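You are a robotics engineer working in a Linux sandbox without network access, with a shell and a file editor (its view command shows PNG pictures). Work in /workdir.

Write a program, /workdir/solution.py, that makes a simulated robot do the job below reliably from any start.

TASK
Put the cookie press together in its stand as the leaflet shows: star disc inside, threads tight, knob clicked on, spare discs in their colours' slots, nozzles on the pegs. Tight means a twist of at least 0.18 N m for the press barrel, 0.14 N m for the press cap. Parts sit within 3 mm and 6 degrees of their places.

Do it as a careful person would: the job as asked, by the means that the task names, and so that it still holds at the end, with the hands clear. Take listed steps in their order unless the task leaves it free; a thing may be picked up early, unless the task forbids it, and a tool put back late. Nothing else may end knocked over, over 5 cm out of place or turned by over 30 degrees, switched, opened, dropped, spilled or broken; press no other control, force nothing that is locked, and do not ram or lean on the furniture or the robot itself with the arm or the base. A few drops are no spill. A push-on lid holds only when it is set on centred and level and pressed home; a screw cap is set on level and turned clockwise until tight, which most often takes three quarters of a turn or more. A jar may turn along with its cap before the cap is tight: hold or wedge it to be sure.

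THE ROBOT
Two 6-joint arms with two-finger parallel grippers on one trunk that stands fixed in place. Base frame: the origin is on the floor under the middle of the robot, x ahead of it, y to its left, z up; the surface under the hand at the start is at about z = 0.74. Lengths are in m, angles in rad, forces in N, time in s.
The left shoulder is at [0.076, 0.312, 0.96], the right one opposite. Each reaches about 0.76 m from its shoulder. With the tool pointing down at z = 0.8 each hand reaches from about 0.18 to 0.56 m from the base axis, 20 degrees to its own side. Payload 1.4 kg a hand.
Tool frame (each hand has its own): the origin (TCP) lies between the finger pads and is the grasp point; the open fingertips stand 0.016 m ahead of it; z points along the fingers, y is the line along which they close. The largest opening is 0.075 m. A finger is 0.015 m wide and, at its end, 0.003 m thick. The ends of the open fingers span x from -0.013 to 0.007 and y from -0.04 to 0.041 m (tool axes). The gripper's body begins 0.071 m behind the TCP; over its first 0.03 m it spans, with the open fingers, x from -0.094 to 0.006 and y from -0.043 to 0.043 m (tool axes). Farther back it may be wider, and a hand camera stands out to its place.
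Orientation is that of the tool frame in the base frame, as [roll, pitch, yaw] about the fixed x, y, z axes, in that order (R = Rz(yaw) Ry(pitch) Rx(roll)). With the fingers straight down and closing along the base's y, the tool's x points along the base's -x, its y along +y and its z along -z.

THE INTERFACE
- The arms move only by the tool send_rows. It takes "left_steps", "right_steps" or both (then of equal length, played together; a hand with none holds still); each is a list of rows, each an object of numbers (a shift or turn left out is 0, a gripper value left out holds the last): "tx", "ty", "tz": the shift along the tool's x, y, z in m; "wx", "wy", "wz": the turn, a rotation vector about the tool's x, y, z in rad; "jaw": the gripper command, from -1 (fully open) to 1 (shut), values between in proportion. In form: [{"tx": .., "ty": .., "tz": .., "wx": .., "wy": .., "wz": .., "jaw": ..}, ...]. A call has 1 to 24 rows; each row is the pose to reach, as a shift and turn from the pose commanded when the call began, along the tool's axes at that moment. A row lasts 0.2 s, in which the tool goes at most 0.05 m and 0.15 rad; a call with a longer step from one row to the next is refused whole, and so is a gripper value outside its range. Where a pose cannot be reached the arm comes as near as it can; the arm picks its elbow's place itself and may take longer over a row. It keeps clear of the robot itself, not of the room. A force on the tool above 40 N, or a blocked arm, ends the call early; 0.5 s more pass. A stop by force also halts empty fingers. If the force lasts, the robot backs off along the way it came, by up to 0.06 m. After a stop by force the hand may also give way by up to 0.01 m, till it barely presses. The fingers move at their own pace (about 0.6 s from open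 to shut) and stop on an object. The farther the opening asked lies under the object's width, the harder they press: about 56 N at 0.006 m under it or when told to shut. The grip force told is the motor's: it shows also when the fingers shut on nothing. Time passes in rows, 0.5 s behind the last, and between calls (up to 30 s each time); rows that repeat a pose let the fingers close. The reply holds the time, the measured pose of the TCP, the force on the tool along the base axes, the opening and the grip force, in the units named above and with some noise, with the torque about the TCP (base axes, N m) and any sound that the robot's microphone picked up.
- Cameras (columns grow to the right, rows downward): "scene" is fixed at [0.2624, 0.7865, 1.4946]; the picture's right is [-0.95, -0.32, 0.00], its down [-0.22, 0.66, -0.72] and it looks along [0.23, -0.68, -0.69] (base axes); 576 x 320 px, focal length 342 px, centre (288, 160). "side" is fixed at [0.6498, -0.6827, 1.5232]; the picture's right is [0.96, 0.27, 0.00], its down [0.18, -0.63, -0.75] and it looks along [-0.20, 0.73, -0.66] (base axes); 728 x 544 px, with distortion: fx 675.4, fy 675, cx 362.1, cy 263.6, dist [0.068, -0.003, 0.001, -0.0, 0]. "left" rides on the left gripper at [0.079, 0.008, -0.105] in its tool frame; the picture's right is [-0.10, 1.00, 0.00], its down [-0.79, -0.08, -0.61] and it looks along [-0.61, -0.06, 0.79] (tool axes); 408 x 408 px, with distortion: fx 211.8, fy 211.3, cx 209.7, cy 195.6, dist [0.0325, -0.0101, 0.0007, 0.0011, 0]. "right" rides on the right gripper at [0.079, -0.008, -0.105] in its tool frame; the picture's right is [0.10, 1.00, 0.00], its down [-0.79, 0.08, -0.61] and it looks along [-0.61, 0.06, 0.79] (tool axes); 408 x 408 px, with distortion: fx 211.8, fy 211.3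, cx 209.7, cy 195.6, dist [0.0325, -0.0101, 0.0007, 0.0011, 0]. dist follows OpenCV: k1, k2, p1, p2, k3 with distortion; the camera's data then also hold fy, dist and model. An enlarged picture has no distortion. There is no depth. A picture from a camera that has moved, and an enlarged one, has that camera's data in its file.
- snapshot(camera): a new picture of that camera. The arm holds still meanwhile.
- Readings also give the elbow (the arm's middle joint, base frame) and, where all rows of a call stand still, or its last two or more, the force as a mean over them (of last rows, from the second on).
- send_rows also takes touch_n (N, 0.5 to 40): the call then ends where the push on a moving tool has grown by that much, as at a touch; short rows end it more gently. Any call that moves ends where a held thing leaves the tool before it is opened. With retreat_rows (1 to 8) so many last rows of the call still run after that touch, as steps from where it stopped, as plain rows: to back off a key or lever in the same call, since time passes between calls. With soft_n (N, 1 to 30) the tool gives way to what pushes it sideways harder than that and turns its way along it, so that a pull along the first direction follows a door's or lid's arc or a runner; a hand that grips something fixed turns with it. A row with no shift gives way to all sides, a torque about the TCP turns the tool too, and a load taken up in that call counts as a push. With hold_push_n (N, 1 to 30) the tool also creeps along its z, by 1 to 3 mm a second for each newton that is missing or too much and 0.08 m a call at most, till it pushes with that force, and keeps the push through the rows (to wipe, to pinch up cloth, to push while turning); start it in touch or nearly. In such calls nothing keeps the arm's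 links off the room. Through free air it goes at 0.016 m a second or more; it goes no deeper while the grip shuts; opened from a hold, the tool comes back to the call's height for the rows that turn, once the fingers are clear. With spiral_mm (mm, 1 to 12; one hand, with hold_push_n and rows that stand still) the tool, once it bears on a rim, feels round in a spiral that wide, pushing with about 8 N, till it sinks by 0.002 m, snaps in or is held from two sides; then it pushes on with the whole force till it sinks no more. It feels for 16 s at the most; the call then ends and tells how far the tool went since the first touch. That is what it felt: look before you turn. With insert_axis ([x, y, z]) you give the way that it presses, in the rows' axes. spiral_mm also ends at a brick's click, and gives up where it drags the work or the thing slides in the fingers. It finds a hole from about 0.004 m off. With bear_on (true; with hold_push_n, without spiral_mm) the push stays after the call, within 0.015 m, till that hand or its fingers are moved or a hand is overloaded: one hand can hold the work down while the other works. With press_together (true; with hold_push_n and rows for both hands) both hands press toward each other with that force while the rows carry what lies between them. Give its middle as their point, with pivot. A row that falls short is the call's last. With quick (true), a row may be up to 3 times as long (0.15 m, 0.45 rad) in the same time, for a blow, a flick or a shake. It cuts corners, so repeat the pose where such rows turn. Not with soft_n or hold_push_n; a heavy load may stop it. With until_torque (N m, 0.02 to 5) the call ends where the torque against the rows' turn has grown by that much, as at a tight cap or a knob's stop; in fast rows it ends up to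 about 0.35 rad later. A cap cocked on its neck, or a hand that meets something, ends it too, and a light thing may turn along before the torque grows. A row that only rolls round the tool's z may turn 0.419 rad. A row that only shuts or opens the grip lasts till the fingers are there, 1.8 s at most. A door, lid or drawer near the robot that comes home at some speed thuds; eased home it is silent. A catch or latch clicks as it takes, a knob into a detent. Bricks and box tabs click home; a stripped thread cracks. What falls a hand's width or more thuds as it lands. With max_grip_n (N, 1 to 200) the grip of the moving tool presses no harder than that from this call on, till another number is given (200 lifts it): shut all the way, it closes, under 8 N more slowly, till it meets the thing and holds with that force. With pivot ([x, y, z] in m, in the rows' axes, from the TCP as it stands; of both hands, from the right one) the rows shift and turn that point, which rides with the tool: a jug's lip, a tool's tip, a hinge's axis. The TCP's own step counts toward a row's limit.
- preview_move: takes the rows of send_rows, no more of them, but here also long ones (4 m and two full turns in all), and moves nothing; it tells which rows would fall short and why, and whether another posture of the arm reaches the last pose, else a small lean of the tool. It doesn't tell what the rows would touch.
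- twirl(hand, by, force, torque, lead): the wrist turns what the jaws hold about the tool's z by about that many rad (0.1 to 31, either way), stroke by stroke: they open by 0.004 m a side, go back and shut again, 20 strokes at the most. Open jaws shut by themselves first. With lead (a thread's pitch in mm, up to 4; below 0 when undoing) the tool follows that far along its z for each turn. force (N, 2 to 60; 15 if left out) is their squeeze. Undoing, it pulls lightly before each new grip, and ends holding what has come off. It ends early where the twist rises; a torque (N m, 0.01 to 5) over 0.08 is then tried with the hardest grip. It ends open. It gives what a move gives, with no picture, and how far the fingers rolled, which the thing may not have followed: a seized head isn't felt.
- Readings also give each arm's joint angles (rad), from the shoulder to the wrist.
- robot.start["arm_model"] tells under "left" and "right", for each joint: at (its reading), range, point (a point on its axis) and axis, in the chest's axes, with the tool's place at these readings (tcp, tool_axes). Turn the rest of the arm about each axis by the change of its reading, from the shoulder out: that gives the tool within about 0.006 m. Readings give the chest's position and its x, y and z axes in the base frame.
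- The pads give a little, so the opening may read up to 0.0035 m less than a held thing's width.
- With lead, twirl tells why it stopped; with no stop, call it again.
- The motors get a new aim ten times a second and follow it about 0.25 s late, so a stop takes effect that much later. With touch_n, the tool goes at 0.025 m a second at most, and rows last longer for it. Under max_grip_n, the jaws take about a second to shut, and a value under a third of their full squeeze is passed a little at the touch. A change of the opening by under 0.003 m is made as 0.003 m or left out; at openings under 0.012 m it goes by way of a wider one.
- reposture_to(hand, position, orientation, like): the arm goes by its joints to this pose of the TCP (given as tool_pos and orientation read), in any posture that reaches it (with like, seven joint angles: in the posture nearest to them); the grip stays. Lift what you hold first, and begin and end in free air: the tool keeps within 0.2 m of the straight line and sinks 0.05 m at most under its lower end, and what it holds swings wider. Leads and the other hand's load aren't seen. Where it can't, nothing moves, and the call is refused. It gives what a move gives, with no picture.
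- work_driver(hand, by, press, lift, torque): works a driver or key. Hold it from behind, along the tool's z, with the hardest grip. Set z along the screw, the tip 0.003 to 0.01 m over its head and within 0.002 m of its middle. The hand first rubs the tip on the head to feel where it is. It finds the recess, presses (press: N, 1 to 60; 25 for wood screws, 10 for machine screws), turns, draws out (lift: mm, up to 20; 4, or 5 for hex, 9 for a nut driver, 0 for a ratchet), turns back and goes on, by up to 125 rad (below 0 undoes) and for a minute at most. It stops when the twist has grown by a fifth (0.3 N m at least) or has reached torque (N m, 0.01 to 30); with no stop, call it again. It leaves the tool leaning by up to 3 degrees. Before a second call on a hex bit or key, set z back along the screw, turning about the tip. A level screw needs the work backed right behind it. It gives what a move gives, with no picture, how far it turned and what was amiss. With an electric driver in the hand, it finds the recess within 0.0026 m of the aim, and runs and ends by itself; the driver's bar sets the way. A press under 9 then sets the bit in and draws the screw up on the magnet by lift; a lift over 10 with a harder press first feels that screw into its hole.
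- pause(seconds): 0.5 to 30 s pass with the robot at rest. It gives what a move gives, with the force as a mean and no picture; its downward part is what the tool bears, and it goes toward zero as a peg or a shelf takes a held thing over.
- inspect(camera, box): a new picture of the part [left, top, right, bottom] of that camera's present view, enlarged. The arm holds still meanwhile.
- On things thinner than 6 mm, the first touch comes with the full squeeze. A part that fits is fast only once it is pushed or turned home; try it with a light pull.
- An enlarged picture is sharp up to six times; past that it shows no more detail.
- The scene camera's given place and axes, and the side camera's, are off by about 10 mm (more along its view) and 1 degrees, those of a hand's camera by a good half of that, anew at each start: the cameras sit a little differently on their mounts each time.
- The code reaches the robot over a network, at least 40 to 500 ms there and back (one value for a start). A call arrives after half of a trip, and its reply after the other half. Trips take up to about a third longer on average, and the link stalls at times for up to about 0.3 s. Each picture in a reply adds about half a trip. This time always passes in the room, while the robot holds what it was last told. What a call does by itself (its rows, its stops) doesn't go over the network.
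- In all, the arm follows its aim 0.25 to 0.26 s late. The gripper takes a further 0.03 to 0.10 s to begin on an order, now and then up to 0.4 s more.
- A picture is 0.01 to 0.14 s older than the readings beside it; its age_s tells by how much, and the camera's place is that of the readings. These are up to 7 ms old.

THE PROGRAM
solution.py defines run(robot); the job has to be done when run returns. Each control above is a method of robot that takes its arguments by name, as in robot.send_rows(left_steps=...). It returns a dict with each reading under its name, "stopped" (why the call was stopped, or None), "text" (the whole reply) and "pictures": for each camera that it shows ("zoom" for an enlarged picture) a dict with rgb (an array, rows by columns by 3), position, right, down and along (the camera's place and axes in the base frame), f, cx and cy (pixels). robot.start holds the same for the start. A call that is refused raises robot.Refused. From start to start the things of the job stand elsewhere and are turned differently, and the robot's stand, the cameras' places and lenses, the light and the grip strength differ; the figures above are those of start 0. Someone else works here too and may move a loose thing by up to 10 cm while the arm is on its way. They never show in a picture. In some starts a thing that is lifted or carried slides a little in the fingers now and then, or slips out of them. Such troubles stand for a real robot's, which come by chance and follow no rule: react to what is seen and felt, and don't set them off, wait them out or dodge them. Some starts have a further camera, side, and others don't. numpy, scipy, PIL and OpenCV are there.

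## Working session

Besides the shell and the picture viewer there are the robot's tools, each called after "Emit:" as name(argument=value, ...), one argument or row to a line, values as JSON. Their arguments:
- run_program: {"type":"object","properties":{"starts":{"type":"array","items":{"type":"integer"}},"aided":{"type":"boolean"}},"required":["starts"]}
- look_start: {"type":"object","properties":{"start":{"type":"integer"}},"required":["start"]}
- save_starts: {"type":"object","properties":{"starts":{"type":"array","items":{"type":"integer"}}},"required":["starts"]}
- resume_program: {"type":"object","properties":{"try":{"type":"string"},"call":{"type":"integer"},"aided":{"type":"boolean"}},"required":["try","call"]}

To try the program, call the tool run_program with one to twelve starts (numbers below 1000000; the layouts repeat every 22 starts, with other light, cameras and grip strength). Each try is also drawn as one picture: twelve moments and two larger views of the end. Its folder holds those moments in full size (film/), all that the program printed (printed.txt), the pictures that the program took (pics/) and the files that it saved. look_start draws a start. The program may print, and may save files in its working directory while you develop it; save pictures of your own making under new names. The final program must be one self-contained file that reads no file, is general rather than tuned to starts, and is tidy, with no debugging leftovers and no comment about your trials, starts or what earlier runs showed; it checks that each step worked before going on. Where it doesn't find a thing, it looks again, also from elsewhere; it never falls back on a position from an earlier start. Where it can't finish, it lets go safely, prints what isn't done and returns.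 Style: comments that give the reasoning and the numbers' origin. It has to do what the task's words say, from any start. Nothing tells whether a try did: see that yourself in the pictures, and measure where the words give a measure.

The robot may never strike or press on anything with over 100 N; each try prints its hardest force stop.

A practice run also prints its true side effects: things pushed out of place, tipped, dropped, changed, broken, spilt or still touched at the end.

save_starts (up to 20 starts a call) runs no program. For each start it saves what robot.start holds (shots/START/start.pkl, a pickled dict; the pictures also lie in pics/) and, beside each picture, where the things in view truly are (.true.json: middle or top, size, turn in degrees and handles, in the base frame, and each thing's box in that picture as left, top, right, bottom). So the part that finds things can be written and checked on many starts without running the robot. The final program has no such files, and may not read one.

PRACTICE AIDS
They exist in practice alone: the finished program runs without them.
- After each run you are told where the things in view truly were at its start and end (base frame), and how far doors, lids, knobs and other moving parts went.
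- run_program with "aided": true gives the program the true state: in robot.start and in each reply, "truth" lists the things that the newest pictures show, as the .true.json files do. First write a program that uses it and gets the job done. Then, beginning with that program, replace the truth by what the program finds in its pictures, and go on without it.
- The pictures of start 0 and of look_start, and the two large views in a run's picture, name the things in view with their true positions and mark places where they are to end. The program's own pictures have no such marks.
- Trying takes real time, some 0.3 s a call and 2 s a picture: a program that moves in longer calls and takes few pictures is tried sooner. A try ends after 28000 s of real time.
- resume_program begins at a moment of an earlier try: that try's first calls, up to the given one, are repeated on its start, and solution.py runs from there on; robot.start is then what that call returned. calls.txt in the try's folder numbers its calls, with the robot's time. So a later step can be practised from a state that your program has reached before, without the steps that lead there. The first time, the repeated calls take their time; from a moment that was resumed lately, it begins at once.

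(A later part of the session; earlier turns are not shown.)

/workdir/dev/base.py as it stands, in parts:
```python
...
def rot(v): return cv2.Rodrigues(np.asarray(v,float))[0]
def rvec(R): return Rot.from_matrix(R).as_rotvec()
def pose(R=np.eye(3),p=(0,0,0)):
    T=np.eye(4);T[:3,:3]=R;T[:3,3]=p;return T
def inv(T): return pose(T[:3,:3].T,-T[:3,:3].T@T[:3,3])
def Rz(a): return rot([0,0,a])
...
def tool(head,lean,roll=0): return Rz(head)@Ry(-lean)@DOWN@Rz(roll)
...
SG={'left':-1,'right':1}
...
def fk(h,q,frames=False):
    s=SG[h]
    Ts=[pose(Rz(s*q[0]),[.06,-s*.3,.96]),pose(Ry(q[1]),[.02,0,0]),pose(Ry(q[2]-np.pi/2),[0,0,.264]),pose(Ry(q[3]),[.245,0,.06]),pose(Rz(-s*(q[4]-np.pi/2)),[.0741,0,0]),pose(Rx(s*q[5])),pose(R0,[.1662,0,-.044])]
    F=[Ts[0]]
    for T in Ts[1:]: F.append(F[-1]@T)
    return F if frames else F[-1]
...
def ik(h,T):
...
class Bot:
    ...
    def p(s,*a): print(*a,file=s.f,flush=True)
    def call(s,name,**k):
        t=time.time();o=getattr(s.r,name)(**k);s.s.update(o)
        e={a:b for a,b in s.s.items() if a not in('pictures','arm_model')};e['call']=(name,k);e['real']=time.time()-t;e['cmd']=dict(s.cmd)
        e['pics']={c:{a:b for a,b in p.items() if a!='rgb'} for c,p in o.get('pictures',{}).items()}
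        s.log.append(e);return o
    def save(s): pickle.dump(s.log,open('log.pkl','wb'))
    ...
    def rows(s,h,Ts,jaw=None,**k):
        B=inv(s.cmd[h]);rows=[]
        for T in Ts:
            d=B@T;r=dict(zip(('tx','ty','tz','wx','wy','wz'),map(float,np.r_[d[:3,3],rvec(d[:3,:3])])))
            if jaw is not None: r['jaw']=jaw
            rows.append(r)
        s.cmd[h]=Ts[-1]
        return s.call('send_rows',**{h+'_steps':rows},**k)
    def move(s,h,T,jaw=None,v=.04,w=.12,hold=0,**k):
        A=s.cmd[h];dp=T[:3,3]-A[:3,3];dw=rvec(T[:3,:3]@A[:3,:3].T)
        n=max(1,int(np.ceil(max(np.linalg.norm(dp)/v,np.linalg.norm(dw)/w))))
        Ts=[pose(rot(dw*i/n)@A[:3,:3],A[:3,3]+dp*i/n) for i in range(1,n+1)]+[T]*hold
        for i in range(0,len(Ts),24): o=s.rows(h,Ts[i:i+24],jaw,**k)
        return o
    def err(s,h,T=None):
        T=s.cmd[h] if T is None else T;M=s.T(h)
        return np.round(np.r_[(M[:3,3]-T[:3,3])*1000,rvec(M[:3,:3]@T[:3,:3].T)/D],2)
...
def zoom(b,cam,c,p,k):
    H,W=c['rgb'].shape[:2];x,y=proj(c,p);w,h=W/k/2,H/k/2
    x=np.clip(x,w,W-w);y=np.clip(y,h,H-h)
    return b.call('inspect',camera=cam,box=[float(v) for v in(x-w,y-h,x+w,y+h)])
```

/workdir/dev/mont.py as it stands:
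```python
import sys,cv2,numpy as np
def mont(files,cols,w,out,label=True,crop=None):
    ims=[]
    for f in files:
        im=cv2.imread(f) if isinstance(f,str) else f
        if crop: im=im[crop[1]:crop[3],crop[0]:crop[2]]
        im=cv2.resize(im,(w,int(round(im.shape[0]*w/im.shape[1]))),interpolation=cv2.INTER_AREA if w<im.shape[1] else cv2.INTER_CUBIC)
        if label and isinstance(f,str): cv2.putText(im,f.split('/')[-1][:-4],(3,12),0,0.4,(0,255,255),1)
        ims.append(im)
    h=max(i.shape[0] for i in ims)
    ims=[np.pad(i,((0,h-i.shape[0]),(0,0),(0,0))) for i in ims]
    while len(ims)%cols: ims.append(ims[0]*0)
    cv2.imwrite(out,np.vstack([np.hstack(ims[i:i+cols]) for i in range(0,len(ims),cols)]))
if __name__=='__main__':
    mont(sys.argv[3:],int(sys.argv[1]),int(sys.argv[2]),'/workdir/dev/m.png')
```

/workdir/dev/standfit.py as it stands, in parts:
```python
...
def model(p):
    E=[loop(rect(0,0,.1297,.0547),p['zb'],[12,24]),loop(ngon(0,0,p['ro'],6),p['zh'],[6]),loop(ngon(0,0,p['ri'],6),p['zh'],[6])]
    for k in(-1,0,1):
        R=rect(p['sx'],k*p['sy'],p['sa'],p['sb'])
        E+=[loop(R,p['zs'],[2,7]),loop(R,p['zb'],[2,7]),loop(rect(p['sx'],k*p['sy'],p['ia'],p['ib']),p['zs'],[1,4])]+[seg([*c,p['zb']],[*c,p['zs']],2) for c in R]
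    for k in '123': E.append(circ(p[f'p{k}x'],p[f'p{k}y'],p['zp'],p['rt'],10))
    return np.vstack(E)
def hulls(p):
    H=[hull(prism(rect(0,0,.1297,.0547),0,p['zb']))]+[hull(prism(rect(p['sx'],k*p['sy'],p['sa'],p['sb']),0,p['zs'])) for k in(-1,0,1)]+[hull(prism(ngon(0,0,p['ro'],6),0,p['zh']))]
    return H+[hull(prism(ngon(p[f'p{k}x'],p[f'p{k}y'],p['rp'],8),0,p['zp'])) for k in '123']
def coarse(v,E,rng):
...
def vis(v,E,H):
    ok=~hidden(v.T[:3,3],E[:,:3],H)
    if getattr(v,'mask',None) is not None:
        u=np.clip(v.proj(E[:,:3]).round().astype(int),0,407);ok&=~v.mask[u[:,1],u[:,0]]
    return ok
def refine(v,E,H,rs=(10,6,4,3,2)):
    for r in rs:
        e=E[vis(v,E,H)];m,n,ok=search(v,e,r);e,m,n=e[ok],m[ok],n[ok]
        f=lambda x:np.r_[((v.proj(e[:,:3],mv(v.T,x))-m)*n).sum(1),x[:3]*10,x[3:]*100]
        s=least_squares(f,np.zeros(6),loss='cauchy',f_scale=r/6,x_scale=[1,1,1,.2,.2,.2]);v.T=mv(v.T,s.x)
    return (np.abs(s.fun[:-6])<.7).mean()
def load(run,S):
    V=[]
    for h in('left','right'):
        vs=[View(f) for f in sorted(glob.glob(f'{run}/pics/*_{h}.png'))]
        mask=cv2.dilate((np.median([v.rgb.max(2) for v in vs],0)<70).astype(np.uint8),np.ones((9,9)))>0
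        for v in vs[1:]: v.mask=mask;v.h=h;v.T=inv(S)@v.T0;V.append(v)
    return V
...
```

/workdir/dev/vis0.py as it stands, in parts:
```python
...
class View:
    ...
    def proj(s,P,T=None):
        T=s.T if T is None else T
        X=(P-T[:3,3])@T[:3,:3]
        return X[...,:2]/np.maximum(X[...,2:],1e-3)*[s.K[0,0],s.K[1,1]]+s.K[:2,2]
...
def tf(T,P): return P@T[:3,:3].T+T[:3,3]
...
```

View /workdir/dev/m.png

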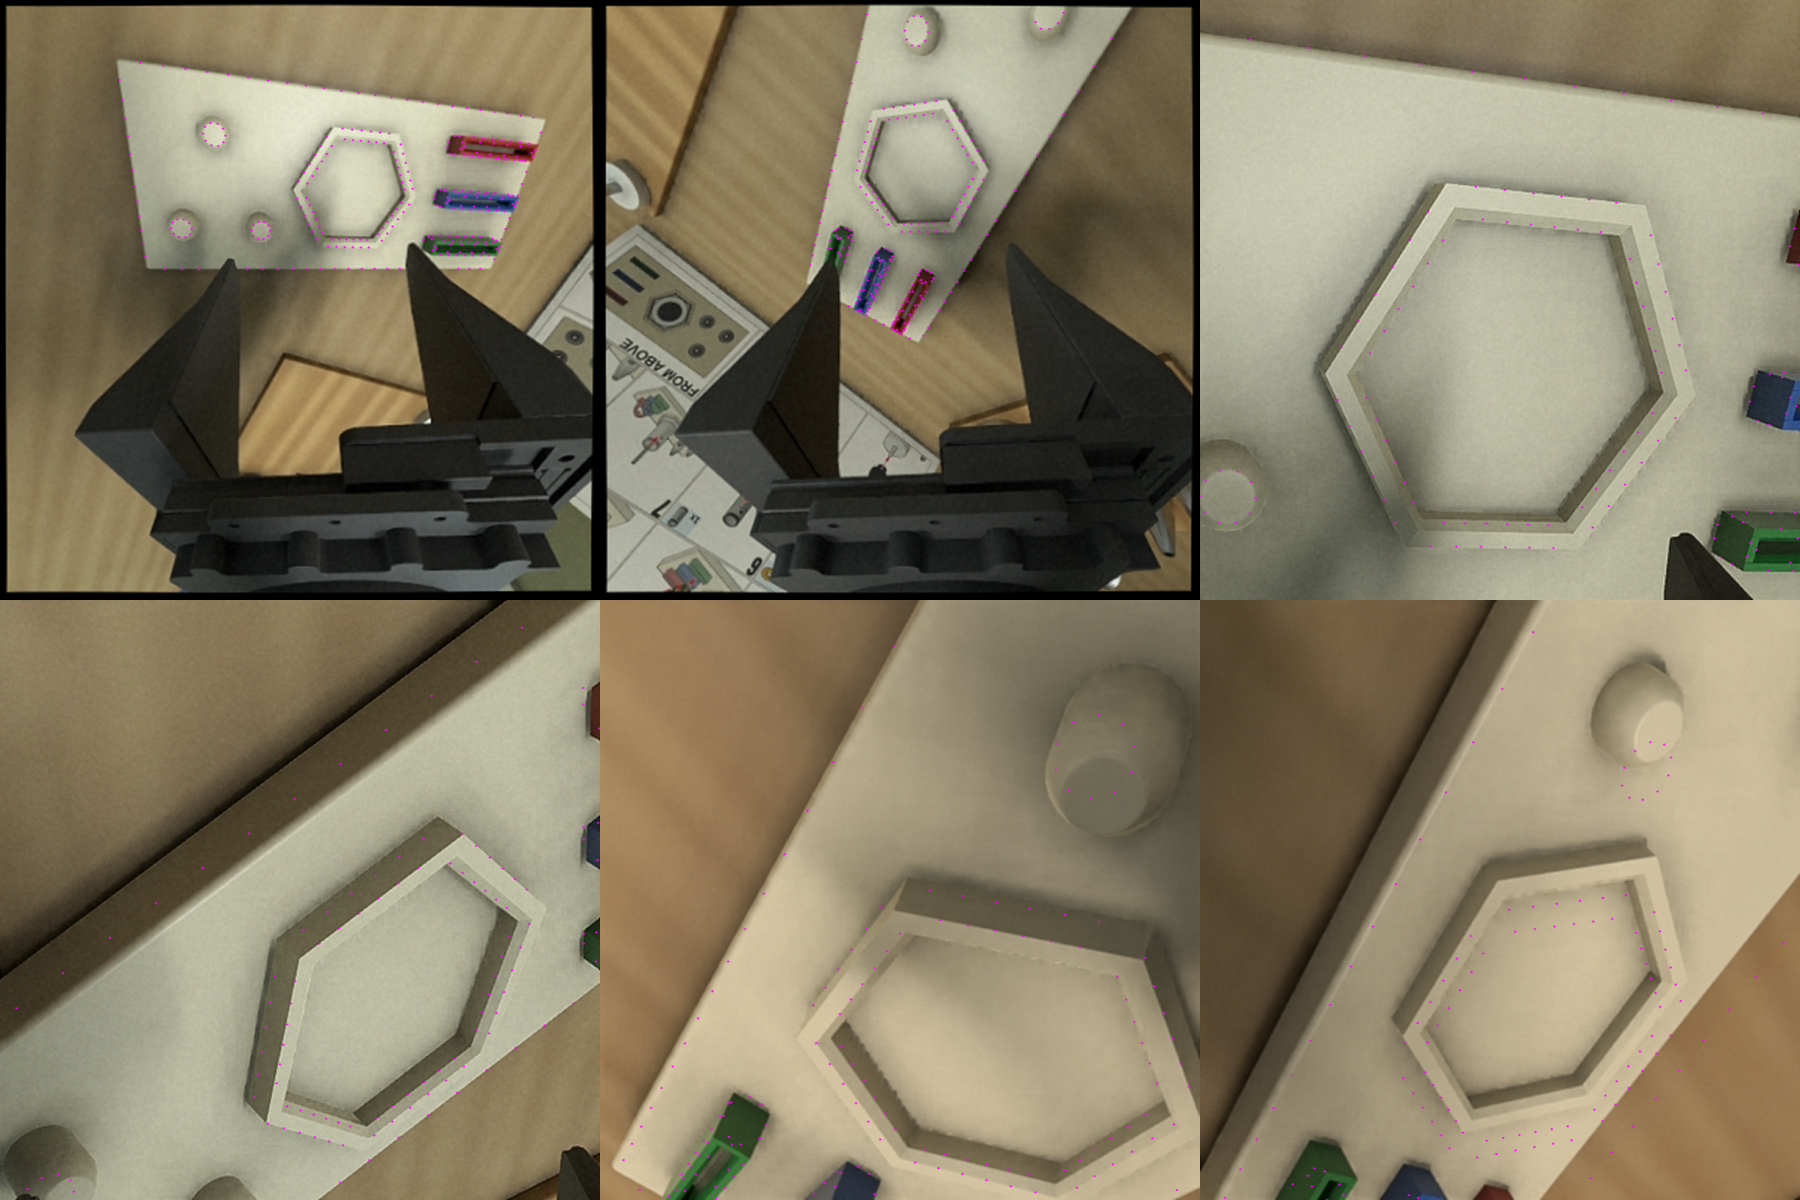

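```bash
cd /workdir/dev; cat > t3.py <<'E'
from vis0 import *
import sys
cams=pickle.load(open('cams6.pkl','rb'));log=pickle.load(open('../runs/006_start2/log.pkl','rb'))
def grav(h,q):
    F=fk(h,q,True);s=SG[h]
    ax=[F[0][:3,2]*s,F[1][:3,1],F[2][:3,1],F[3][:3,1],-s*F[4][:3,2],s*F[5][:3,0]]
    M=[(1,1.47,[0,0,.13]),(2,.98,[.12,0,.055]),(3,.47,[.06,0,.05]),(4,.4,[.035,0,0]),(5,.7,[.075,0,0])]
    return np.array([sum(np.cross(tf(F[i],np.array(c))-F[j][:3,3],[0,0,-9.8*m])@ax[j] for i,m,c in M if i>=j) for j in range(6)])
for h in SG:
    Q=[];C=[];Dv=[];Tg=[]
    for n,hh,T0,T in cams:
        if hh!=h: continue
        e=log[int(n.split('/')[-1][:3])-1];q=np.array(e[h+'_joint angles'])[[0,1,3,4,5,6]]
        X=inv(fk(h,q))@T0;Q.append(q);C.append(T);Dv.append(ik(h,e['cmd'][h])-q);Tg.append(grav(h,q))
        print(n[-13:],np.round((fk(h,q)[:3,3]-e[h+'_tool_pos'])*1000,1),np.round(Dv[-1]/D,2),np.round(Tg[-1],2))
    for mode in range(3):
        def f(x):
            r=[]
            for q,T,d,g in zip(Q,C,Dv,Tg):
                qq=q+x[:6]+(mode>0)*x[12:18]*g/[1,6,6,2,1,1]+(mode>1)*x[18:24]*np.sign(np.where(np.abs(g)>.1,g,-d))
                F=pose(Rz(x[24]),[0,0,0])@fk(h,qq)@X@pose(rot(x[6:9]),x[9:12]);r+=[*rvec(F[:3,:3].T@T[:3,:3])/(.2*D),*((F[:3,3]-T[:3,3])/.001)]
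            return np.r_[r,x[:6]/.06,x[6:9]/.01,x[9:12]/.005,x[12:18]/.03,x[18:24]/.02,x[24]/.005]
        s=least_squares(f,np.zeros(25),loss='soft_l1');r=s.fun[:6*len(Q)].reshape(-1,6)
        print(h,mode,'off',s.x[:6]/D,'cam',s.x[6:9]/D,s.x[9:12]*1e3,'\n sag',s.x[12:18]/D,'bl',s.x[18:24]/D,'rms',np.sqrt((r**2).mean(0))*[.2,.2,.2,1,1,1])
E
python3 t3.py
```

```text
/002_left.png [0.  0.  0.6] [-0.11  1.3  -1.17  0.33  0.15  0.07] [ 0.   10.76  5.55  0.61 -0.06  0.  ]
/005_left.png [-0.3 -0.2 -0.1] [ 0.24 -0.01  1.19 -0.75  0.59 -0.56] [ 0.   12.6   5.28  0.15 -0.18  0.  ]
/007_left.png [-0.3 -0.2 -0.1] [ 0.24 -0.01  1.19 -0.75  0.59 -0.56] [ 0.   12.6   5.28  0.15 -0.18  0.  ]
/013_left.png [ 0.1 -0.6  0.5] [-0.01 -0.64  0.18  0.06  0.31 -0.48] [ 0.    7.74  5.68  0.7  -0.09 -0.  ]
/016_left.png [ 0.3 -0.3  0.6] [ 0.04 -0.4   0.42 -0.61 -0.34 -0.46] [ 0.    6.35  5.1   1.27 -0.07  0.  ]
/018_left.png [ 0.3 -0.3  0.6] [ 0.04 -0.4   0.42 -0.61 -0.34 -0.46] [ 0.    6.35  5.1   1.27 -0.07  0.  ]
/021_left.png [-0.3 -0.   0.2] [-0.17  0.78 -0.59  0.35 -0.06  0.67] [ 0.    9.07  5.8   0.7  -0.04  0.  ]
/026_left.png [-0.   0.2 -0.1] [-0.16  1.16 -2.07  1.1   0.36  0.59] [ 0.   12.01  5.45  0.41  0.1  -0.  ]
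/029_left.png [ 0.2 -0.1 -0.2] [ 0.2  -0.83  0.55 -0.3   0.39 -0.43] [ 0.    9.59  5.4   0.64 -0.27 -0.  ]
/031_left.png [-0.1  0.3  0.2] [-0.08 -0.18  0.29 -0.33 -0.41 -0.23] [ 0.    6.62  5.95  1.13  0.06 -0.  ]
/033_left.png [-0.2 -0.  -0.5] [0.17 0.42 0.24 0.01 0.41 0.39] [ 0.    5.83  5.47  1.28 -0.21  0.  ]
/036_left.png [-0.3 -0.2  0.2] [-0.09  0.5   0.   -0.12  0.2   0.12] [ 0.    5.84  5.46  1.27 -0.22 -0.  ]
/039_left.png [ 0.3 -0.   0. ] [-0.23  0.37 -0.36 -0.2  -0.12 -0.22] [ 0.    5.88  5.43  1.27 -0.22 -0.  ]
/041_left.png [-0.3 -0.2 -0.3] [-0.17  0.37 -0.36 -0.2  -0.12 -0.1 ] [ 0.    5.88  5.43  1.27 -0.22 -0.  ]
left 0 off [ 10.1974  -9.7715 -22.2523  34.4397  -1.2053   0.1141] cam [1.2151 1.9382 0.5443] [ 35.0079 -30.914  207.2204] 
 sag [0. 0. 0. 0. 0. 0.] bl [0. 0. 0. 0. 0. 0.] rms [22.4784 39.1803 55.2688 50.463  79.1516 50.2235]
left 1 off [  4.163   11.0431 -20.3771  58.4133   1.0764   9.8973] cam [-0.4153  3.0651  0.3467] [ 39.8625 -98.1401 287.2373] 
 sag [ -0.      -8.2827 -55.9709  56.7681  44.9058   0.    ] bl [0. 0. 0. 0. 0. 0.] rms [14.6384 39.2895 53.3794 51.3576 79.8317 63.921 ]
left 2 off [  3.8949   6.7454 -23.9854  50.5704   2.3443  20.3574] cam [-2.5146  0.5581  0.1749] [ 28.7286 -82.2921 250.8204] 
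 sag [  0.      -5.1192 -40.4534  55.3935  26.5222  -0.    ] bl [ 1.526   0.3564 -0.4005  0.4041  2.6096 12.312 ] rms [15.0092 38.8692 48.666  51.4876 77.2041 63.9018]
103_right.png [-0. -0. -0.] [-0.3   0.09  0.27 -0.17 -0.48  0.42] [ 0.   12.83  5.66  0.56  0.26 -0.  ]
110_right.png [ 0.2 -0.4 -0.6] [ 0.05  0.33 -0.4   0.36 -0.11 -0.01] [0.   9.78 5.96 0.85 0.2  0.  ]
118_right.png [-0.2  0.1  0.2] [-0.19  0.74 -0.97  0.7  -0.31 -0.39] [ 0.   11.26  5.9   0.93  0.24  0.  ]
124_right.png [-0.   0.4  0.7] [-0.28  0.85 -0.73  0.52 -0.43 -0.43] [ 0.   11.36  5.93  0.93  0.24 -0.  ]
126_right.png [0.2 0.4 0.8] [-0.15  0.45  0.02  0.18 -0.37 -0.29] [ 0.   11.36  5.93  0.94  0.24 -0.  ]
131_right.png [-0.3  0.   0.4] [ 0.02 -0.53  0.15 -0.2  -0.23 -0.08] [ 0.   11.3   5.87  0.91  0.24 -0.  ]
133_right.png [ 0.7 -0.1  0.9] [ 0.15 -0.92  0.41 -0.19 -0.17  0.06] [ 0.   11.29  5.86  0.91  0.24  0.  ]
right 0 off [ 40.1273  43.6793  16.1793 -54.3143  76.9852 -47.1182] cam [-0.2701 15.6259 57.9539] [-225.6232   -0.9975    0.0314] 
 sag [0. 0. 0. 0. 0. 0.] bl [0. 0. 0. 0. 0. 0.] rms [14.2961 26.7538 42.985  36.2512 67.828  38.7265]
right 1 off [  1.2914  65.1761 -88.7222 -25.5997 103.8593 -34.3865] cam [-0.0317 89.8631 39.7708] [ -1.9591  -0.7887 -23.8261] 
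 sag [ 0.     -7.2658 -0.4748 80.9361 -1.2201  0.    ] bl [0. 0. 0. 0. 0. 0.] rms [12.0125 26.8324 41.2043 35.416  77.9945 36.8025]
right 2 off [ 14.6108  24.6778  27.9811 -57.2459  56.1949 -61.554 ] cam [-0.2751 11.3801 50.8098] [-2.6132 92.0627  1.4787] 
 sag [ 0.     -6.1661  1.5499  9.3697 -0.6037 -0.    ] bl [  1.3968   0.4008   0.4017  -0.4043   0.4043 -13.9123] rms [10.9145 27.6727 42.4061 30.9801 79.8123 27.0747]
```

```bash
cd /workdir/dev; python3 - <<'E'
s=open('t3.py').read()
s=s.replace("e=log[int(n.split('/')[-1][:3])-1];","e=[e for e in log if h in e['pics'] and np.allclose(e['pics'][h]['position'],T0[:3,3])][0];")
open('t3.py','w').write(s)
E
python3 t3.py
```

```text
/002_left.png [0.  0.  0.6] [-0.11  1.3  -1.17  0.33  0.15  0.07] [ 0.   10.76  5.55  0.61 -0.06  0.  ]
/005_left.png [ 0.1  0.4 -0.3] [ 0.31 -0.7   0.41 -0.46 -0.13 -0.54] [ 0.    6.8   5.97  1.09 -0.11 -0.  ]
/007_left.png [-0.3 -0.2 -0.1] [ 0.24 -0.01  1.19 -0.75  0.59 -0.56] [ 0.   12.6   5.28  0.15 -0.18  0.  ]
/013_left.png [-0.2 -0.4  0. ] [-0.28 -0.87  0.53 -0.5  -0.28  0.43] [ 0.   10.    5.42  0.71  0.13  0.  ]
/016_left.png [ 0.1 -0.6  0.5] [-0.01 -0.64  0.18  0.06  0.31 -0.48] [ 0.    7.74  5.68  0.7  -0.09 -0.  ]
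/018_left.png [-0.   0.  -0.1] [-0.18  0.04  0.41 -0.21  0.1   0.42] [ 0.    9.01  5.82  0.75 -0.09  0.  ]
/021_left.png [ 0.3 -0.3  0.6] [ 0.04 -0.4   0.42 -0.61 -0.34 -0.46] [ 0.    6.35  5.1   1.27 -0.07  0.  ]
/026_left.png [-0.3 -0.   0.2] [-0.17  0.78 -0.59  0.35 -0.06  0.67] [ 0.    9.07  5.8   0.7  -0.04  0.  ]
/029_left.png [ 0.2 -0.  -0.1] [-0.25 -0.32  0.12 -0.14 -0.32 -0.1 ] [ 0.    6.8   5.4   1.25  0.13 -0.  ]
/031_left.png [-0.   0.2 -0.1] [-0.16  1.16 -2.07  1.1   0.36  0.59] [ 0.   12.01  5.45  0.41  0.1  -0.  ]
/033_left.png [-0.1 -0.5  0.2] [-0.25 -0.8   0.23 -0.25  0.34  0.21] [ 0.   10.12  5.5   0.45  0.07  0.  ]
/036_left.png [ 0.2 -0.1 -0.2] [ 0.2  -0.83  0.55 -0.3   0.39 -0.43] [ 0.    9.59  5.4   0.64 -0.27 -0.  ]
/039_left.png [-0.1  0.3  0.2] [-0.08 -0.18  0.29 -0.33 -0.41 -0.23] [ 0.    6.62  5.95  1.13  0.06 -0.  ]
/041_left.png [-0.2 -0.  -0.5] [0.17 0.42 0.24 0.01 0.41 0.39] [ 0.    5.83  5.47  1.28 -0.21  0.  ]
left 0 off [-3.5953 -0.3233  1.019   2.9674 -0.6069  2.8106] cam [ 0.1685 -0.0129  0.0546] [-6.4857 -1.6956  5.7565] 
 sag [0. 0. 0. 0. 0. 0.] bl [0. 0. 0. 0. 0. 0.] rms [0.2095 0.2652 0.193  0.8174 1.1092 0.9358]
left 1 off [-3.7255 -1.4707  1.9045  2.7585 -0.6073  2.8762] cam [ 0.1603 -0.0128  0.0517] [-6.3854 -2.531   6.9154] 
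 sag [ 0.      0.4764 -0.6866  1.0831 -0.1283  0.    ] bl [0. 0. 0. 0. 0. 0.] rms [0.1814 0.2523 0.1759 1.0005 0.7429 0.711 ]
left 2 off [-3.7748 -1.4243  1.7762  2.5163 -0.6022  2.8815] cam [ 0.1833 -0.0129  0.0519] [-6.4344 -2.6917  6.8205] 
 sag [ 0.      0.5167 -0.7131  1.1254  0.0241  0.    ] bl [-0.0209 -0.1474  0.1774  0.2301 -0.0499  0.1081] rms [0.1775 0.2357 0.1346 1.0298 0.7708 0.7154]
103_right.png [0.  0.2 0.2] [-0.21  0.46 -0.51  0.52 -0.23 -0.01] [ 0.    7.65  5.36  1.33  0.12 -0.  ]
110_right.png [-0.  -0.3 -0.2] [-0.27  0.59 -1.05  0.53 -0.46  0.41] [ 0.   10.9   5.91  0.81 -0.07  0.  ]
118_right.png [-0. -0. -0.] [-0.3   0.09  0.27 -0.17 -0.48  0.42] [ 0.   12.83  5.66  0.56  0.26 -0.  ]
124_right.png [-0.1  0.1 -0. ] [ 0.24 -0.73  0.48 -0.7   0.42 -0.13] [ 0.    6.82  5.32  1.28 -0.08  0.  ]
126_right.png [ 0.  -0.1  0.2] [ 0.17  0.88 -1.07  0.71  0.62  0.21] [ 0.   11.07  5.5   0.51 -0.28 -0.  ]
131_right.png [ 0.2 -0.4 -0.6] [ 0.05  0.33 -0.4   0.36 -0.11 -0.01] [0.   9.78 5.96 0.85 0.2  0.  ]
133_right.png [-0.2 -0.1 -0.4] [-0.23 -0.93  0.31 -0.14 -0.66  0.36] [ 0.    8.15  5.35  1.04  0.25 -0.  ]
right 0 off [-1.9671  1.687  -2.3595  5.2432 -0.0236 -7.6742] cam [0.2981 0.1768 0.0206] [ 0.064  -5.1566  2.7828] 
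 sag [0. 0. 0. 0. 0. 0.] bl [0. 0. 0. 0. 0. 0.] rms [0.7365 0.2861 0.5356 2.0009 2.8945 0.6995]
right 1 off [-2.037   0.9881 -0.3953  5.0389 -0.0745 -7.7075] cam [0.2715 0.1597 0.0163] [-0.1457 -6.3697  3.652 ] 
 sag [ 0.      0.2684 -2.0814  1.027   0.8132  0.    ] bl [0. 0. 0. 0. 0. 0.] rms [0.7548 0.2252 0.5218 1.6286 2.8931 0.4907]
right 2 off [-1.9997  1.214  -0.5211  4.8258  0.1134 -7.7765] cam [0.1099 0.1403 0.002 ] [-0.1572 -5.5902  4.0964] 
 sag [ 0.      0.1318 -1.912   0.8362  1.5697  0.    ] bl [ 0.0806  0.128  -0.0573  0.3232 -0.3133 -0.1403] rms [0.6809 0.1722 0.5479 1.6566 3.1727 0.4565]
```

```bash
cd /workdir; cat > solution.py <<'E'
import sys; sys.path.insert(0,'/workdir/dev')
from base import *
OFF={'left':np.array([-3.5953,-0.3233,1.019,2.9674,-0.6069,2.8106])*D}
def run(robot):
    b=Bot(robot); s=robot.start;h='left'
    def go(T,**k):
        q=ik(h,T);return b.move(h,fk(h,q-OFF[h]),**k)
    try:
        for roll,jaw in((0,-1),(0,1),(-80*D,1)):
            T=pose(tool(-25*D,80*D,roll),[.56,.06,1.0])
            go(T,jaw=jaw,hold=4)
            zoom(b,'side',s['pictures']['side'],tf(T,[-.02,0,-.1]),2)
            zoom(b,'side',s['pictures']['side'],tf(T,[-.01,0,-.02]),5)
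            o=b.call('snapshot',camera=h)
            b.call('inspect',camera=h,box=[130,110,310,290])
        S=pose(Rz(15*D),[.438,.05,.74])
        R=tool(-30*D,0)
        go(pose(R,[.438,.05,.85]),jaw=1);go(pose(R,[.438,.05,.80]))
        o=go(pose(R,[.438,.05,.76]),v=.004,touch_n=4);b.p(o['text']);b.p(fk(h,b.q(h)+OFF[h]))
        b.cmd[h]=b.T(h)
        T=b.cmd[h].copy();T[2,3]+=.003;o=b.move(h,T);b.p(b.err(h),o[h+'_wrist_force'],fk(h,b.q(h)+OFF[h])[:3,3])
        T[:3,3]+=S[:3,1]*.02;o=b.move(h,T)
        for i in range(10):
            T=T.copy();T[:3,3]+=S[:3,1]*.003;o=b.move(h,T);b.p(b.err(h),o[h+'_wrist_force'],fk(h,b.q(h)+OFF[h])[:3,3],o['stopped'])
            if np.linalg.norm(o[h+'_wrist_force'])>25: break
        T=T.copy();T[:3,3]-=S[:3,1]*.03;b.move(h,T)
        T=T.copy();T[2,3]+=.1;b.move(h,T)
    finally: b.save()
def tf(T,P): return np.array(P)@T[:3,:3].T+T[:3,3]
E
```

```text
(no output)
```

Emit:
run_program(
  starts=[2],
  aided=true,
)

```text
start 2: the program ran to its end; ended at 31 s after 32 calls; force stops 0; side effects: none; picture: runs/007_start2/film.png
truly, at the start (base frame, m): cookie press stand middle [0.438, 0.05, 0.756], turned 15.0 degrees; six-sided press ring middle [0.473, 0.301, 0.76], turned 95.0 degrees; star disc middle [0.451, -0.26, 0.761], turned 102.0 degrees; heart disc middle [0.501, -0.264, 0.773], turned 82.0 degrees; flower disc middle [0.58, -0.275, 0.773], turned 82.0 degrees; bar disc middle [0.541, -0.269, 0.773], turned 82.0 degrees; press plunger middle [0.624, -0.146, 0.806], turned 73.0 degrees; icing nozzle middle [0.48, 0.369, 0.771], turned -22.0 degrees; icing nozzle middle [0.58, 0.34, 0.771], turned 65.0 degrees; icing nozzle middle [0.525, 0.404, 0.771], turned 83.0 degrees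; press barrel middle [0.622, 0.409, 0.774], turned 163.0 degrees; press cap middle [0.583, 0.272, 0.758], turned -86.0 degrees; press knob middle [0.614, -0.302, 0.763], turned 90.0 degrees; plain drying board middle [0.537, 0.352, 0.745], turned -97.0 degrees; striped tea towel middle [0.57, -0.43, 0.763], its own corners [[0.57, -0.462, 0.741], [0.68, -0.37, 0.749], [0.567, -0.375, 0.779], [0.414, -0.519, 0.741]], 21% lying open; slotted drying board middle [0.528, -0.212, 0.752], turned -98.0 degrees
truly, at the end (base frame, m): cookie press stand middle [0.438, 0.05, 0.756], turned 15.0 degrees; six-sided press ring middle [0.473, 0.301, 0.76], turned 95.0 degrees; star disc middle [0.451, -0.26, 0.761], turned 102.0 degrees; heart disc middle [0.501, -0.264, 0.773], turned 82.0 degrees; flower disc middle [0.58, -0.275, 0.773], turned 82.0 degrees; bar disc middle [0.541, -0.269, 0.773], turned 82.0 degrees; press plunger middle [0.624, -0.146, 0.806], turned 73.0 degrees; icing nozzle middle [0.48, 0.369, 0.771], turned -22.0 degrees; icing nozzle middle [0.58, 0.34, 0.771], turned 65.0 degrees; icing nozzle middle [0.525, 0.404, 0.771], turned 83.0 degrees; press barrel middle [0.622, 0.409, 0.774], turned 163.0 degrees; press cap middle [0.583, 0.272, 0.758], turned -86.0 degrees; press knob middle [0.614, -0.302, 0.763], turned 90.0 degrees; slotted drying board middle [0.528, -0.212, 0.752], turned -98.0 degrees; cookie press leaflet middle [0.779, 0.064, 0.873], turned -92.0 degrees; plain drying board middle [0.537, 0.352, 0.745], turned -97.0 degrees
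```

```bash
cd /workdir; cat runs/007*/log.txt; cd dev; cat > t4.py <<'E'
from vis0 import *
from mont import mont
log=pickle.load(open(glob.glob('../runs/007*/log.pkl')[0],'rb'))
OFF=np.array([-3.5953,-0.3233,1.019,2.9674,-0.6069,2.8106])*D
es=[e for e in log if 'zoom' in e['pics']];fs=sorted(glob.glob('../runs/007*/pics/*zoom.png'));ims=[]
import standfit as sf
S=pose(Rz(15*D),[.438,.05,.74])
z=View('/workdir/runs/004_start2/pics/002_zoom.png');z.T=inv(S)@z.T;E=sf.model(sf.P0);H=sf.hulls(sf.P0);sf.coarse(z,E[sf.vis(z,E,H)],40);sf.refine(z,E,H)
for i,(e,f) in enumerate(zip(es,fs)):
    if i%3==2: continue
    v=View(f);v.T=S@z.T;T=fk('left',np.array(e['left_joint angles'])[[0,1,3,4,5,6]]+OFF)
    im=(255*(v.rgb[...,::-1]/255.)**.55).astype(np.uint8).copy();ax=1 if i<6 else 0;st=20 if i%3==0 else 10
    for zz in range(-240,21,st):
        for a in range(-100,101,st):
            p=np.zeros(3);p[2]=zz*1e-3;p[ax]=a*1e-3;u=v.proj(tf(T,p)).round().astype(int);cv2.circle(im,tuple(u),1 if a and zz%100 else 2,(255,0,255) if a and zz%100 else (0,255,0),-1)
    ims.append(im);print((inv(T)@v.T)[:3,3])
mont(ims,2,728,'m.png')
E
python3 t4.py
```

```text
t: 19.4
left_tool_pos: [0.4366, 0.0195, 0.7821]
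left_orientation: [3.138, 0.065, 2.512]
left_wrist_force: [0.5, -0.9, -0.7]
left_torque: [-0.04, 0.01, 0.03]
left_gripper_width: 0.0
left_gripper_force: 34.0
left_joint angles: [0.641, 1.08, 0.0, 0.972, 1.026, 1.576, 0.01]
left_elbow: [0.2631, 0.1491, 1.0852]
right_tool_pos: [0.2526, -0.4796, 0.9626]
right_orientation: [-3.135, -0.005, -3.142]
right_wrist_force: [0.6, -0.5, 0.9]
right_torque: [-0.03, 0.04, 0.01]
right_gripper_width: 0.075
right_gripper_force: 0.1
right_joint angles: [-0.644, 0.098, 0.0, 1.794, 1.25, 1.58, -0.644]
right_elbow: [0.0972, -0.3271, 1.2229]
left joints allow a turn about the tool's z of: [2.094, -2.094]
chest position: [0.0001, -0.0, 0.96]
chest axes: [[1.0, 0.0, 0.0], [0.0, 1.0, 0.0], [0.0, 0.0, 1.0]]
stopped in row 8 (left hand): the force on the tool changed by as much as was asked; the commanded pose now lies on the row's line, as far along as the tool got
[[-0.8682  0.4962 -0.0032  0.4369]
 [ 0.4962  0.8682 -0.0043  0.0499]
 [ 0.0007 -0.0054 -1.      0.7823]
 [ 0.      0.      0.      1.    ]]
[ 0.5   0.2   2.    0.23  0.12 -0.05] [-3.0, 2.3, -0.2] [0.4378 0.0496 0.788 ]
[-2.85 -0.32 -5.    0.75  0.73 -0.16] [2.3, -2.3, -1.4] [0.427  0.071  0.7807] None
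[-2.77 -0.01 -6.1   0.75  0.73 -0.16] [2.6, -2.1, -1.0] [0.4261 0.0733 0.7802] None
[-2.09 -0.81 -5.8   0.68  0.64 -0.16] [4.3, -4.2, -1.0] [0.4255 0.0759 0.7806] None
[-2.02 -0.31 -5.    0.68  0.64 -0.16] [3.9, -2.7, -1.4] [0.4249 0.079  0.7815] None
[-2.24 -0.61 -4.7   0.84  0.66 -0.16] [2.6, -2.2, -0.9] [0.4231 0.0822 0.7815] None
[-1.96 -0.51 -4.6   0.84  0.66 -0.16] [2.9, -2.2, -0.4] [0.4227 0.0842 0.7814] None
[-1.39 -0.5  -4.5   0.74  0.52 -0.21] [2.7, -2.6, 0.2] [0.4221 0.0872 0.7816] None
[-0.81 -1.1  -4.5   0.58  0.5  -0.22] [2.8, -2.6, -0.5] [0.4218 0.0901 0.7816] None
[-0.14 -3.6  -4.1   0.31  0.13 -0.33] [3.8, -2.7, -1.3] [0.4215 0.09   0.7819] None
[ 0.74 -5.4  -3.5  -0.05  0.03 -0.29] [2.5, -3.5, -0.6] [0.4212 0.0912 0.7817] None
[-0.7158 -0.243  -0.537 ]
[-0.7158 -0.243  -0.537 ]
[-0.7146 -0.243  -0.5374]
[-0.7146 -0.243  -0.5374]
[ 0.1031 -0.7466 -0.5323]
[ 0.1031 -0.7466 -0.5323]
```

View /workdir/dev/m.png

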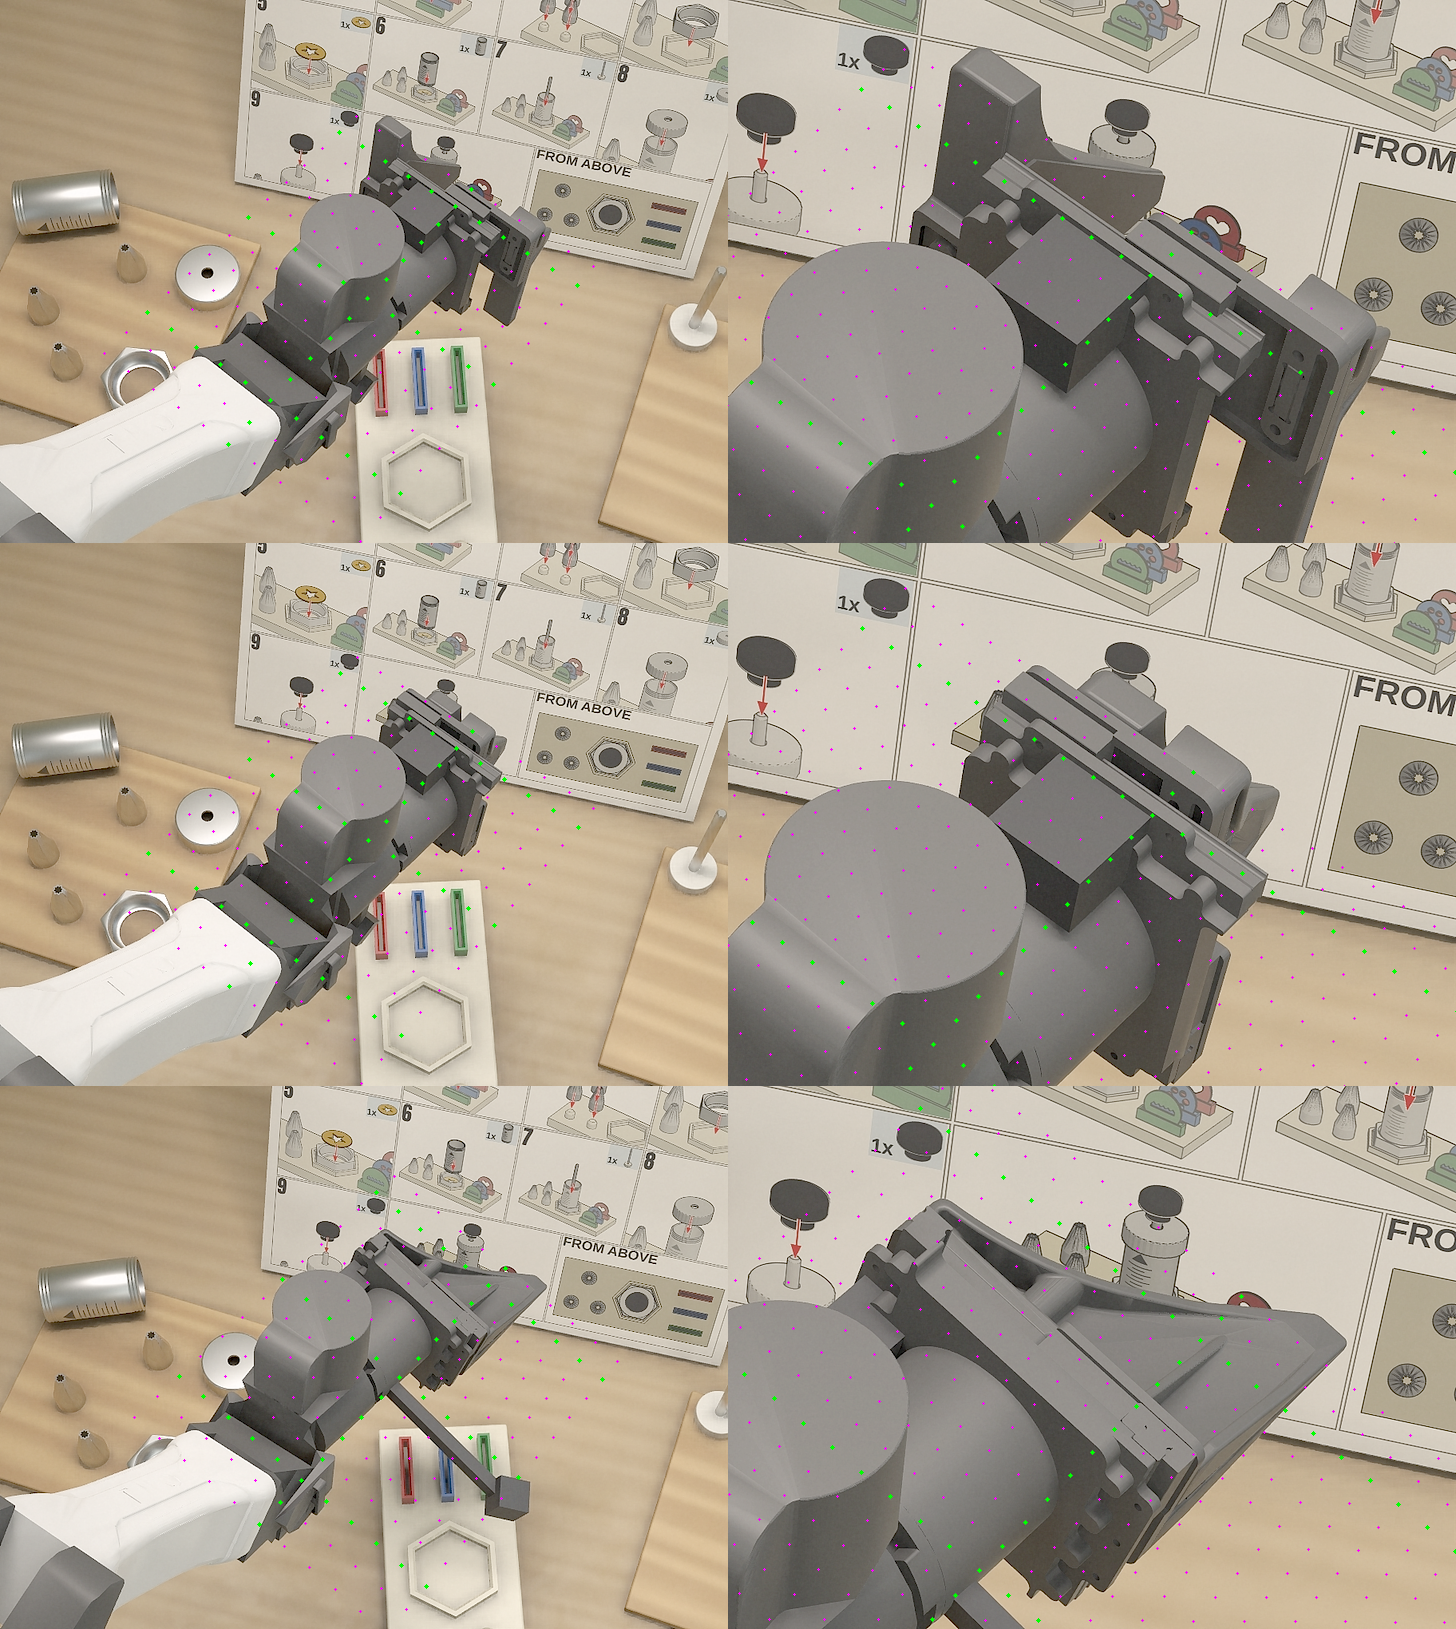

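```bash
cd /workdir; cat > solution.py <<'E'
import sys; sys.path.insert(0,'/workdir/dev')
from base import *
OFF={'left':np.array([-3.5953,-0.3233,1.019,2.9674,-0.6069,2.8106])*D}
def run(robot):
    b=Bot(robot); s=robot.start;h='left'
    def go(T,**k):
        q=ik(h,T);return b.move(h,fk(h,q-OFF[h]),**k)
    def goj(T,jaw=None):
        q=ik(h,T)-OFF[h];q0=ik(h,b.cmd[h]);n=int(np.abs(q-q0).sum()/.1)+3
        Ts=[fk(h,q0+(q-q0)*(i+1)/n) for i in range(n)]
        for i in range(0,n,24): b.rows(h,Ts[i:i+24],jaw)
    try:
        p=np.array([.5,.1,1.3]);d=s['pictures']['side']['position']-p;d/=np.linalg.norm(d)
        z=np.array([.9,-.4,0]);z-=d*(z@d);z/=np.linalg.norm(z);R=np.array([-d,np.cross(z,-d),z]).T
        for roll,jaw in((0,-1),(0,1),(-90*D,1)):
            T=pose(R@Rz(roll),p)
            goj(T,jaw=jaw)
            zoom(b,'side',s['pictures']['side'],tf(T,[-.02,0,-.1]),1.6)
            zoom(b,'side',s['pictures']['side'],tf(T,[-.01,0,-.03]),4)
        S=pose(Rz(15*D),[.438,.05,.74])
        R=tool(-30*D,0)
        goj(pose(R,[.438,.05,.9]),jaw=1);go(pose(R,[.438,.05,.80]))
        for z in np.arange(.78,.74,-.002):
            o=go(pose(R,[.438,.05,z]));b.p(b.err(h),o[h+'_wrist_force'],fk(h,b.q(h)+OFF[h])[:3,3])
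        o=go(pose(R,[.438,.05,.776]))
        T=b.cmd[h].copy()
        T[:3,3]+=S[:3,1]*.02;o=b.move(h,T)
        for i in range(10):
            T=T.copy();T[:3,3]+=S[:3,1]*.003;o=b.move(h,T);b.p(b.err(h),o[h+'_wrist_force'],fk(h,b.q(h)+OFF[h])[:3,3],o['stopped'])
            if np.linalg.norm(o[h+'_wrist_force'])>25: break
        T=T.copy();T[:3,3]-=S[:3,1]*.03;b.move(h,T)
        T=T.copy();T[2,3]+=.1;b.move(h,T)
    finally: b.save()
def tf(T,P): return np.array(P)@T[:3,:3].T+T[:3,3]
E
```

```text
(no output)
```

Emit:
run_program(
  starts=[2],
  aided=true,
)

```text
start 2: the program ran to its end; ended at 65 s after 50 calls; force stops 0; side effects: none; picture: runs/008_start2/film.png
truly, at the start (base frame, m): cookie press stand middle [0.438, 0.05, 0.756], turned 15.0 degrees; six-sided press ring middle [0.473, 0.301, 0.76], turned 95.0 degrees; star disc middle [0.451, -0.26, 0.761], turned 102.0 degrees; heart disc middle [0.501, -0.264, 0.773], turned 82.0 degrees; flower disc middle [0.58, -0.275, 0.773], turned 82.0 degrees; bar disc middle [0.541, -0.269, 0.773], turned 82.0 degrees; press plunger middle [0.624, -0.146, 0.806], turned 73.0 degrees; icing nozzle middle [0.48, 0.369, 0.771], turned -22.0 degrees; icing nozzle middle [0.58, 0.34, 0.771], turned 65.0 degrees; icing nozzle middle [0.525, 0.404, 0.771], turned 83.0 degrees; press barrel middle [0.622, 0.409, 0.774], turned 163.0 degrees; press cap middle [0.583, 0.272, 0.758], turned -86.0 degrees; press knob middle [0.614, -0.302, 0.763], turned 90.0 degrees; plain drying board middle [0.537, 0.352, 0.745], turned -97.0 degrees; striped tea towel middle [0.57, -0.43, 0.763], its own corners [[0.57, -0.462, 0.741], [0.68, -0.37, 0.749], [0.567, -0.375, 0.779], [0.414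, -0.519, 0.741]], 21% lying open; slotted drying board middle [0.528, -0.212, 0.752], turned -98.0 degrees
truly, at the end (base frame, m): cookie press stand middle [0.438, 0.05, 0.756], turned 15.0 degrees; six-sided press ring middle [0.473, 0.301, 0.76], turned 95.0 degrees; star disc middle [0.451, -0.26, 0.761], turned 102.0 degrees; heart disc middle [0.501, -0.264, 0.773], turned 82.0 degrees; flower disc middle [0.58, -0.275, 0.773], turned 82.0 degrees; bar disc middle [0.541, -0.269, 0.773], turned 82.0 degrees; press plunger middle [0.624, -0.146, 0.806], turned 73.0 degrees; icing nozzle middle [0.48, 0.369, 0.771], turned -22.0 degrees; icing nozzle middle [0.58, 0.34, 0.771], turned 65.0 degrees; icing nozzle middle [0.525, 0.404, 0.771], turned 83.0 degrees; press barrel middle [0.622, 0.409, 0.774], turned 163.0 degrees; press cap middle [0.583, 0.272, 0.758], turned -86.0 degrees; press knob middle [0.614, -0.302, 0.763], turned 90.0 degrees; slotted drying board middle [0.528, -0.212, 0.752], turned -98.0 degrees; cookie press leaflet middle [0.779, 0.064, 0.873], turned -92.0 degrees; plain drying board middle [0.537, 0.352, 0.745], turned -97.0 degrees
```

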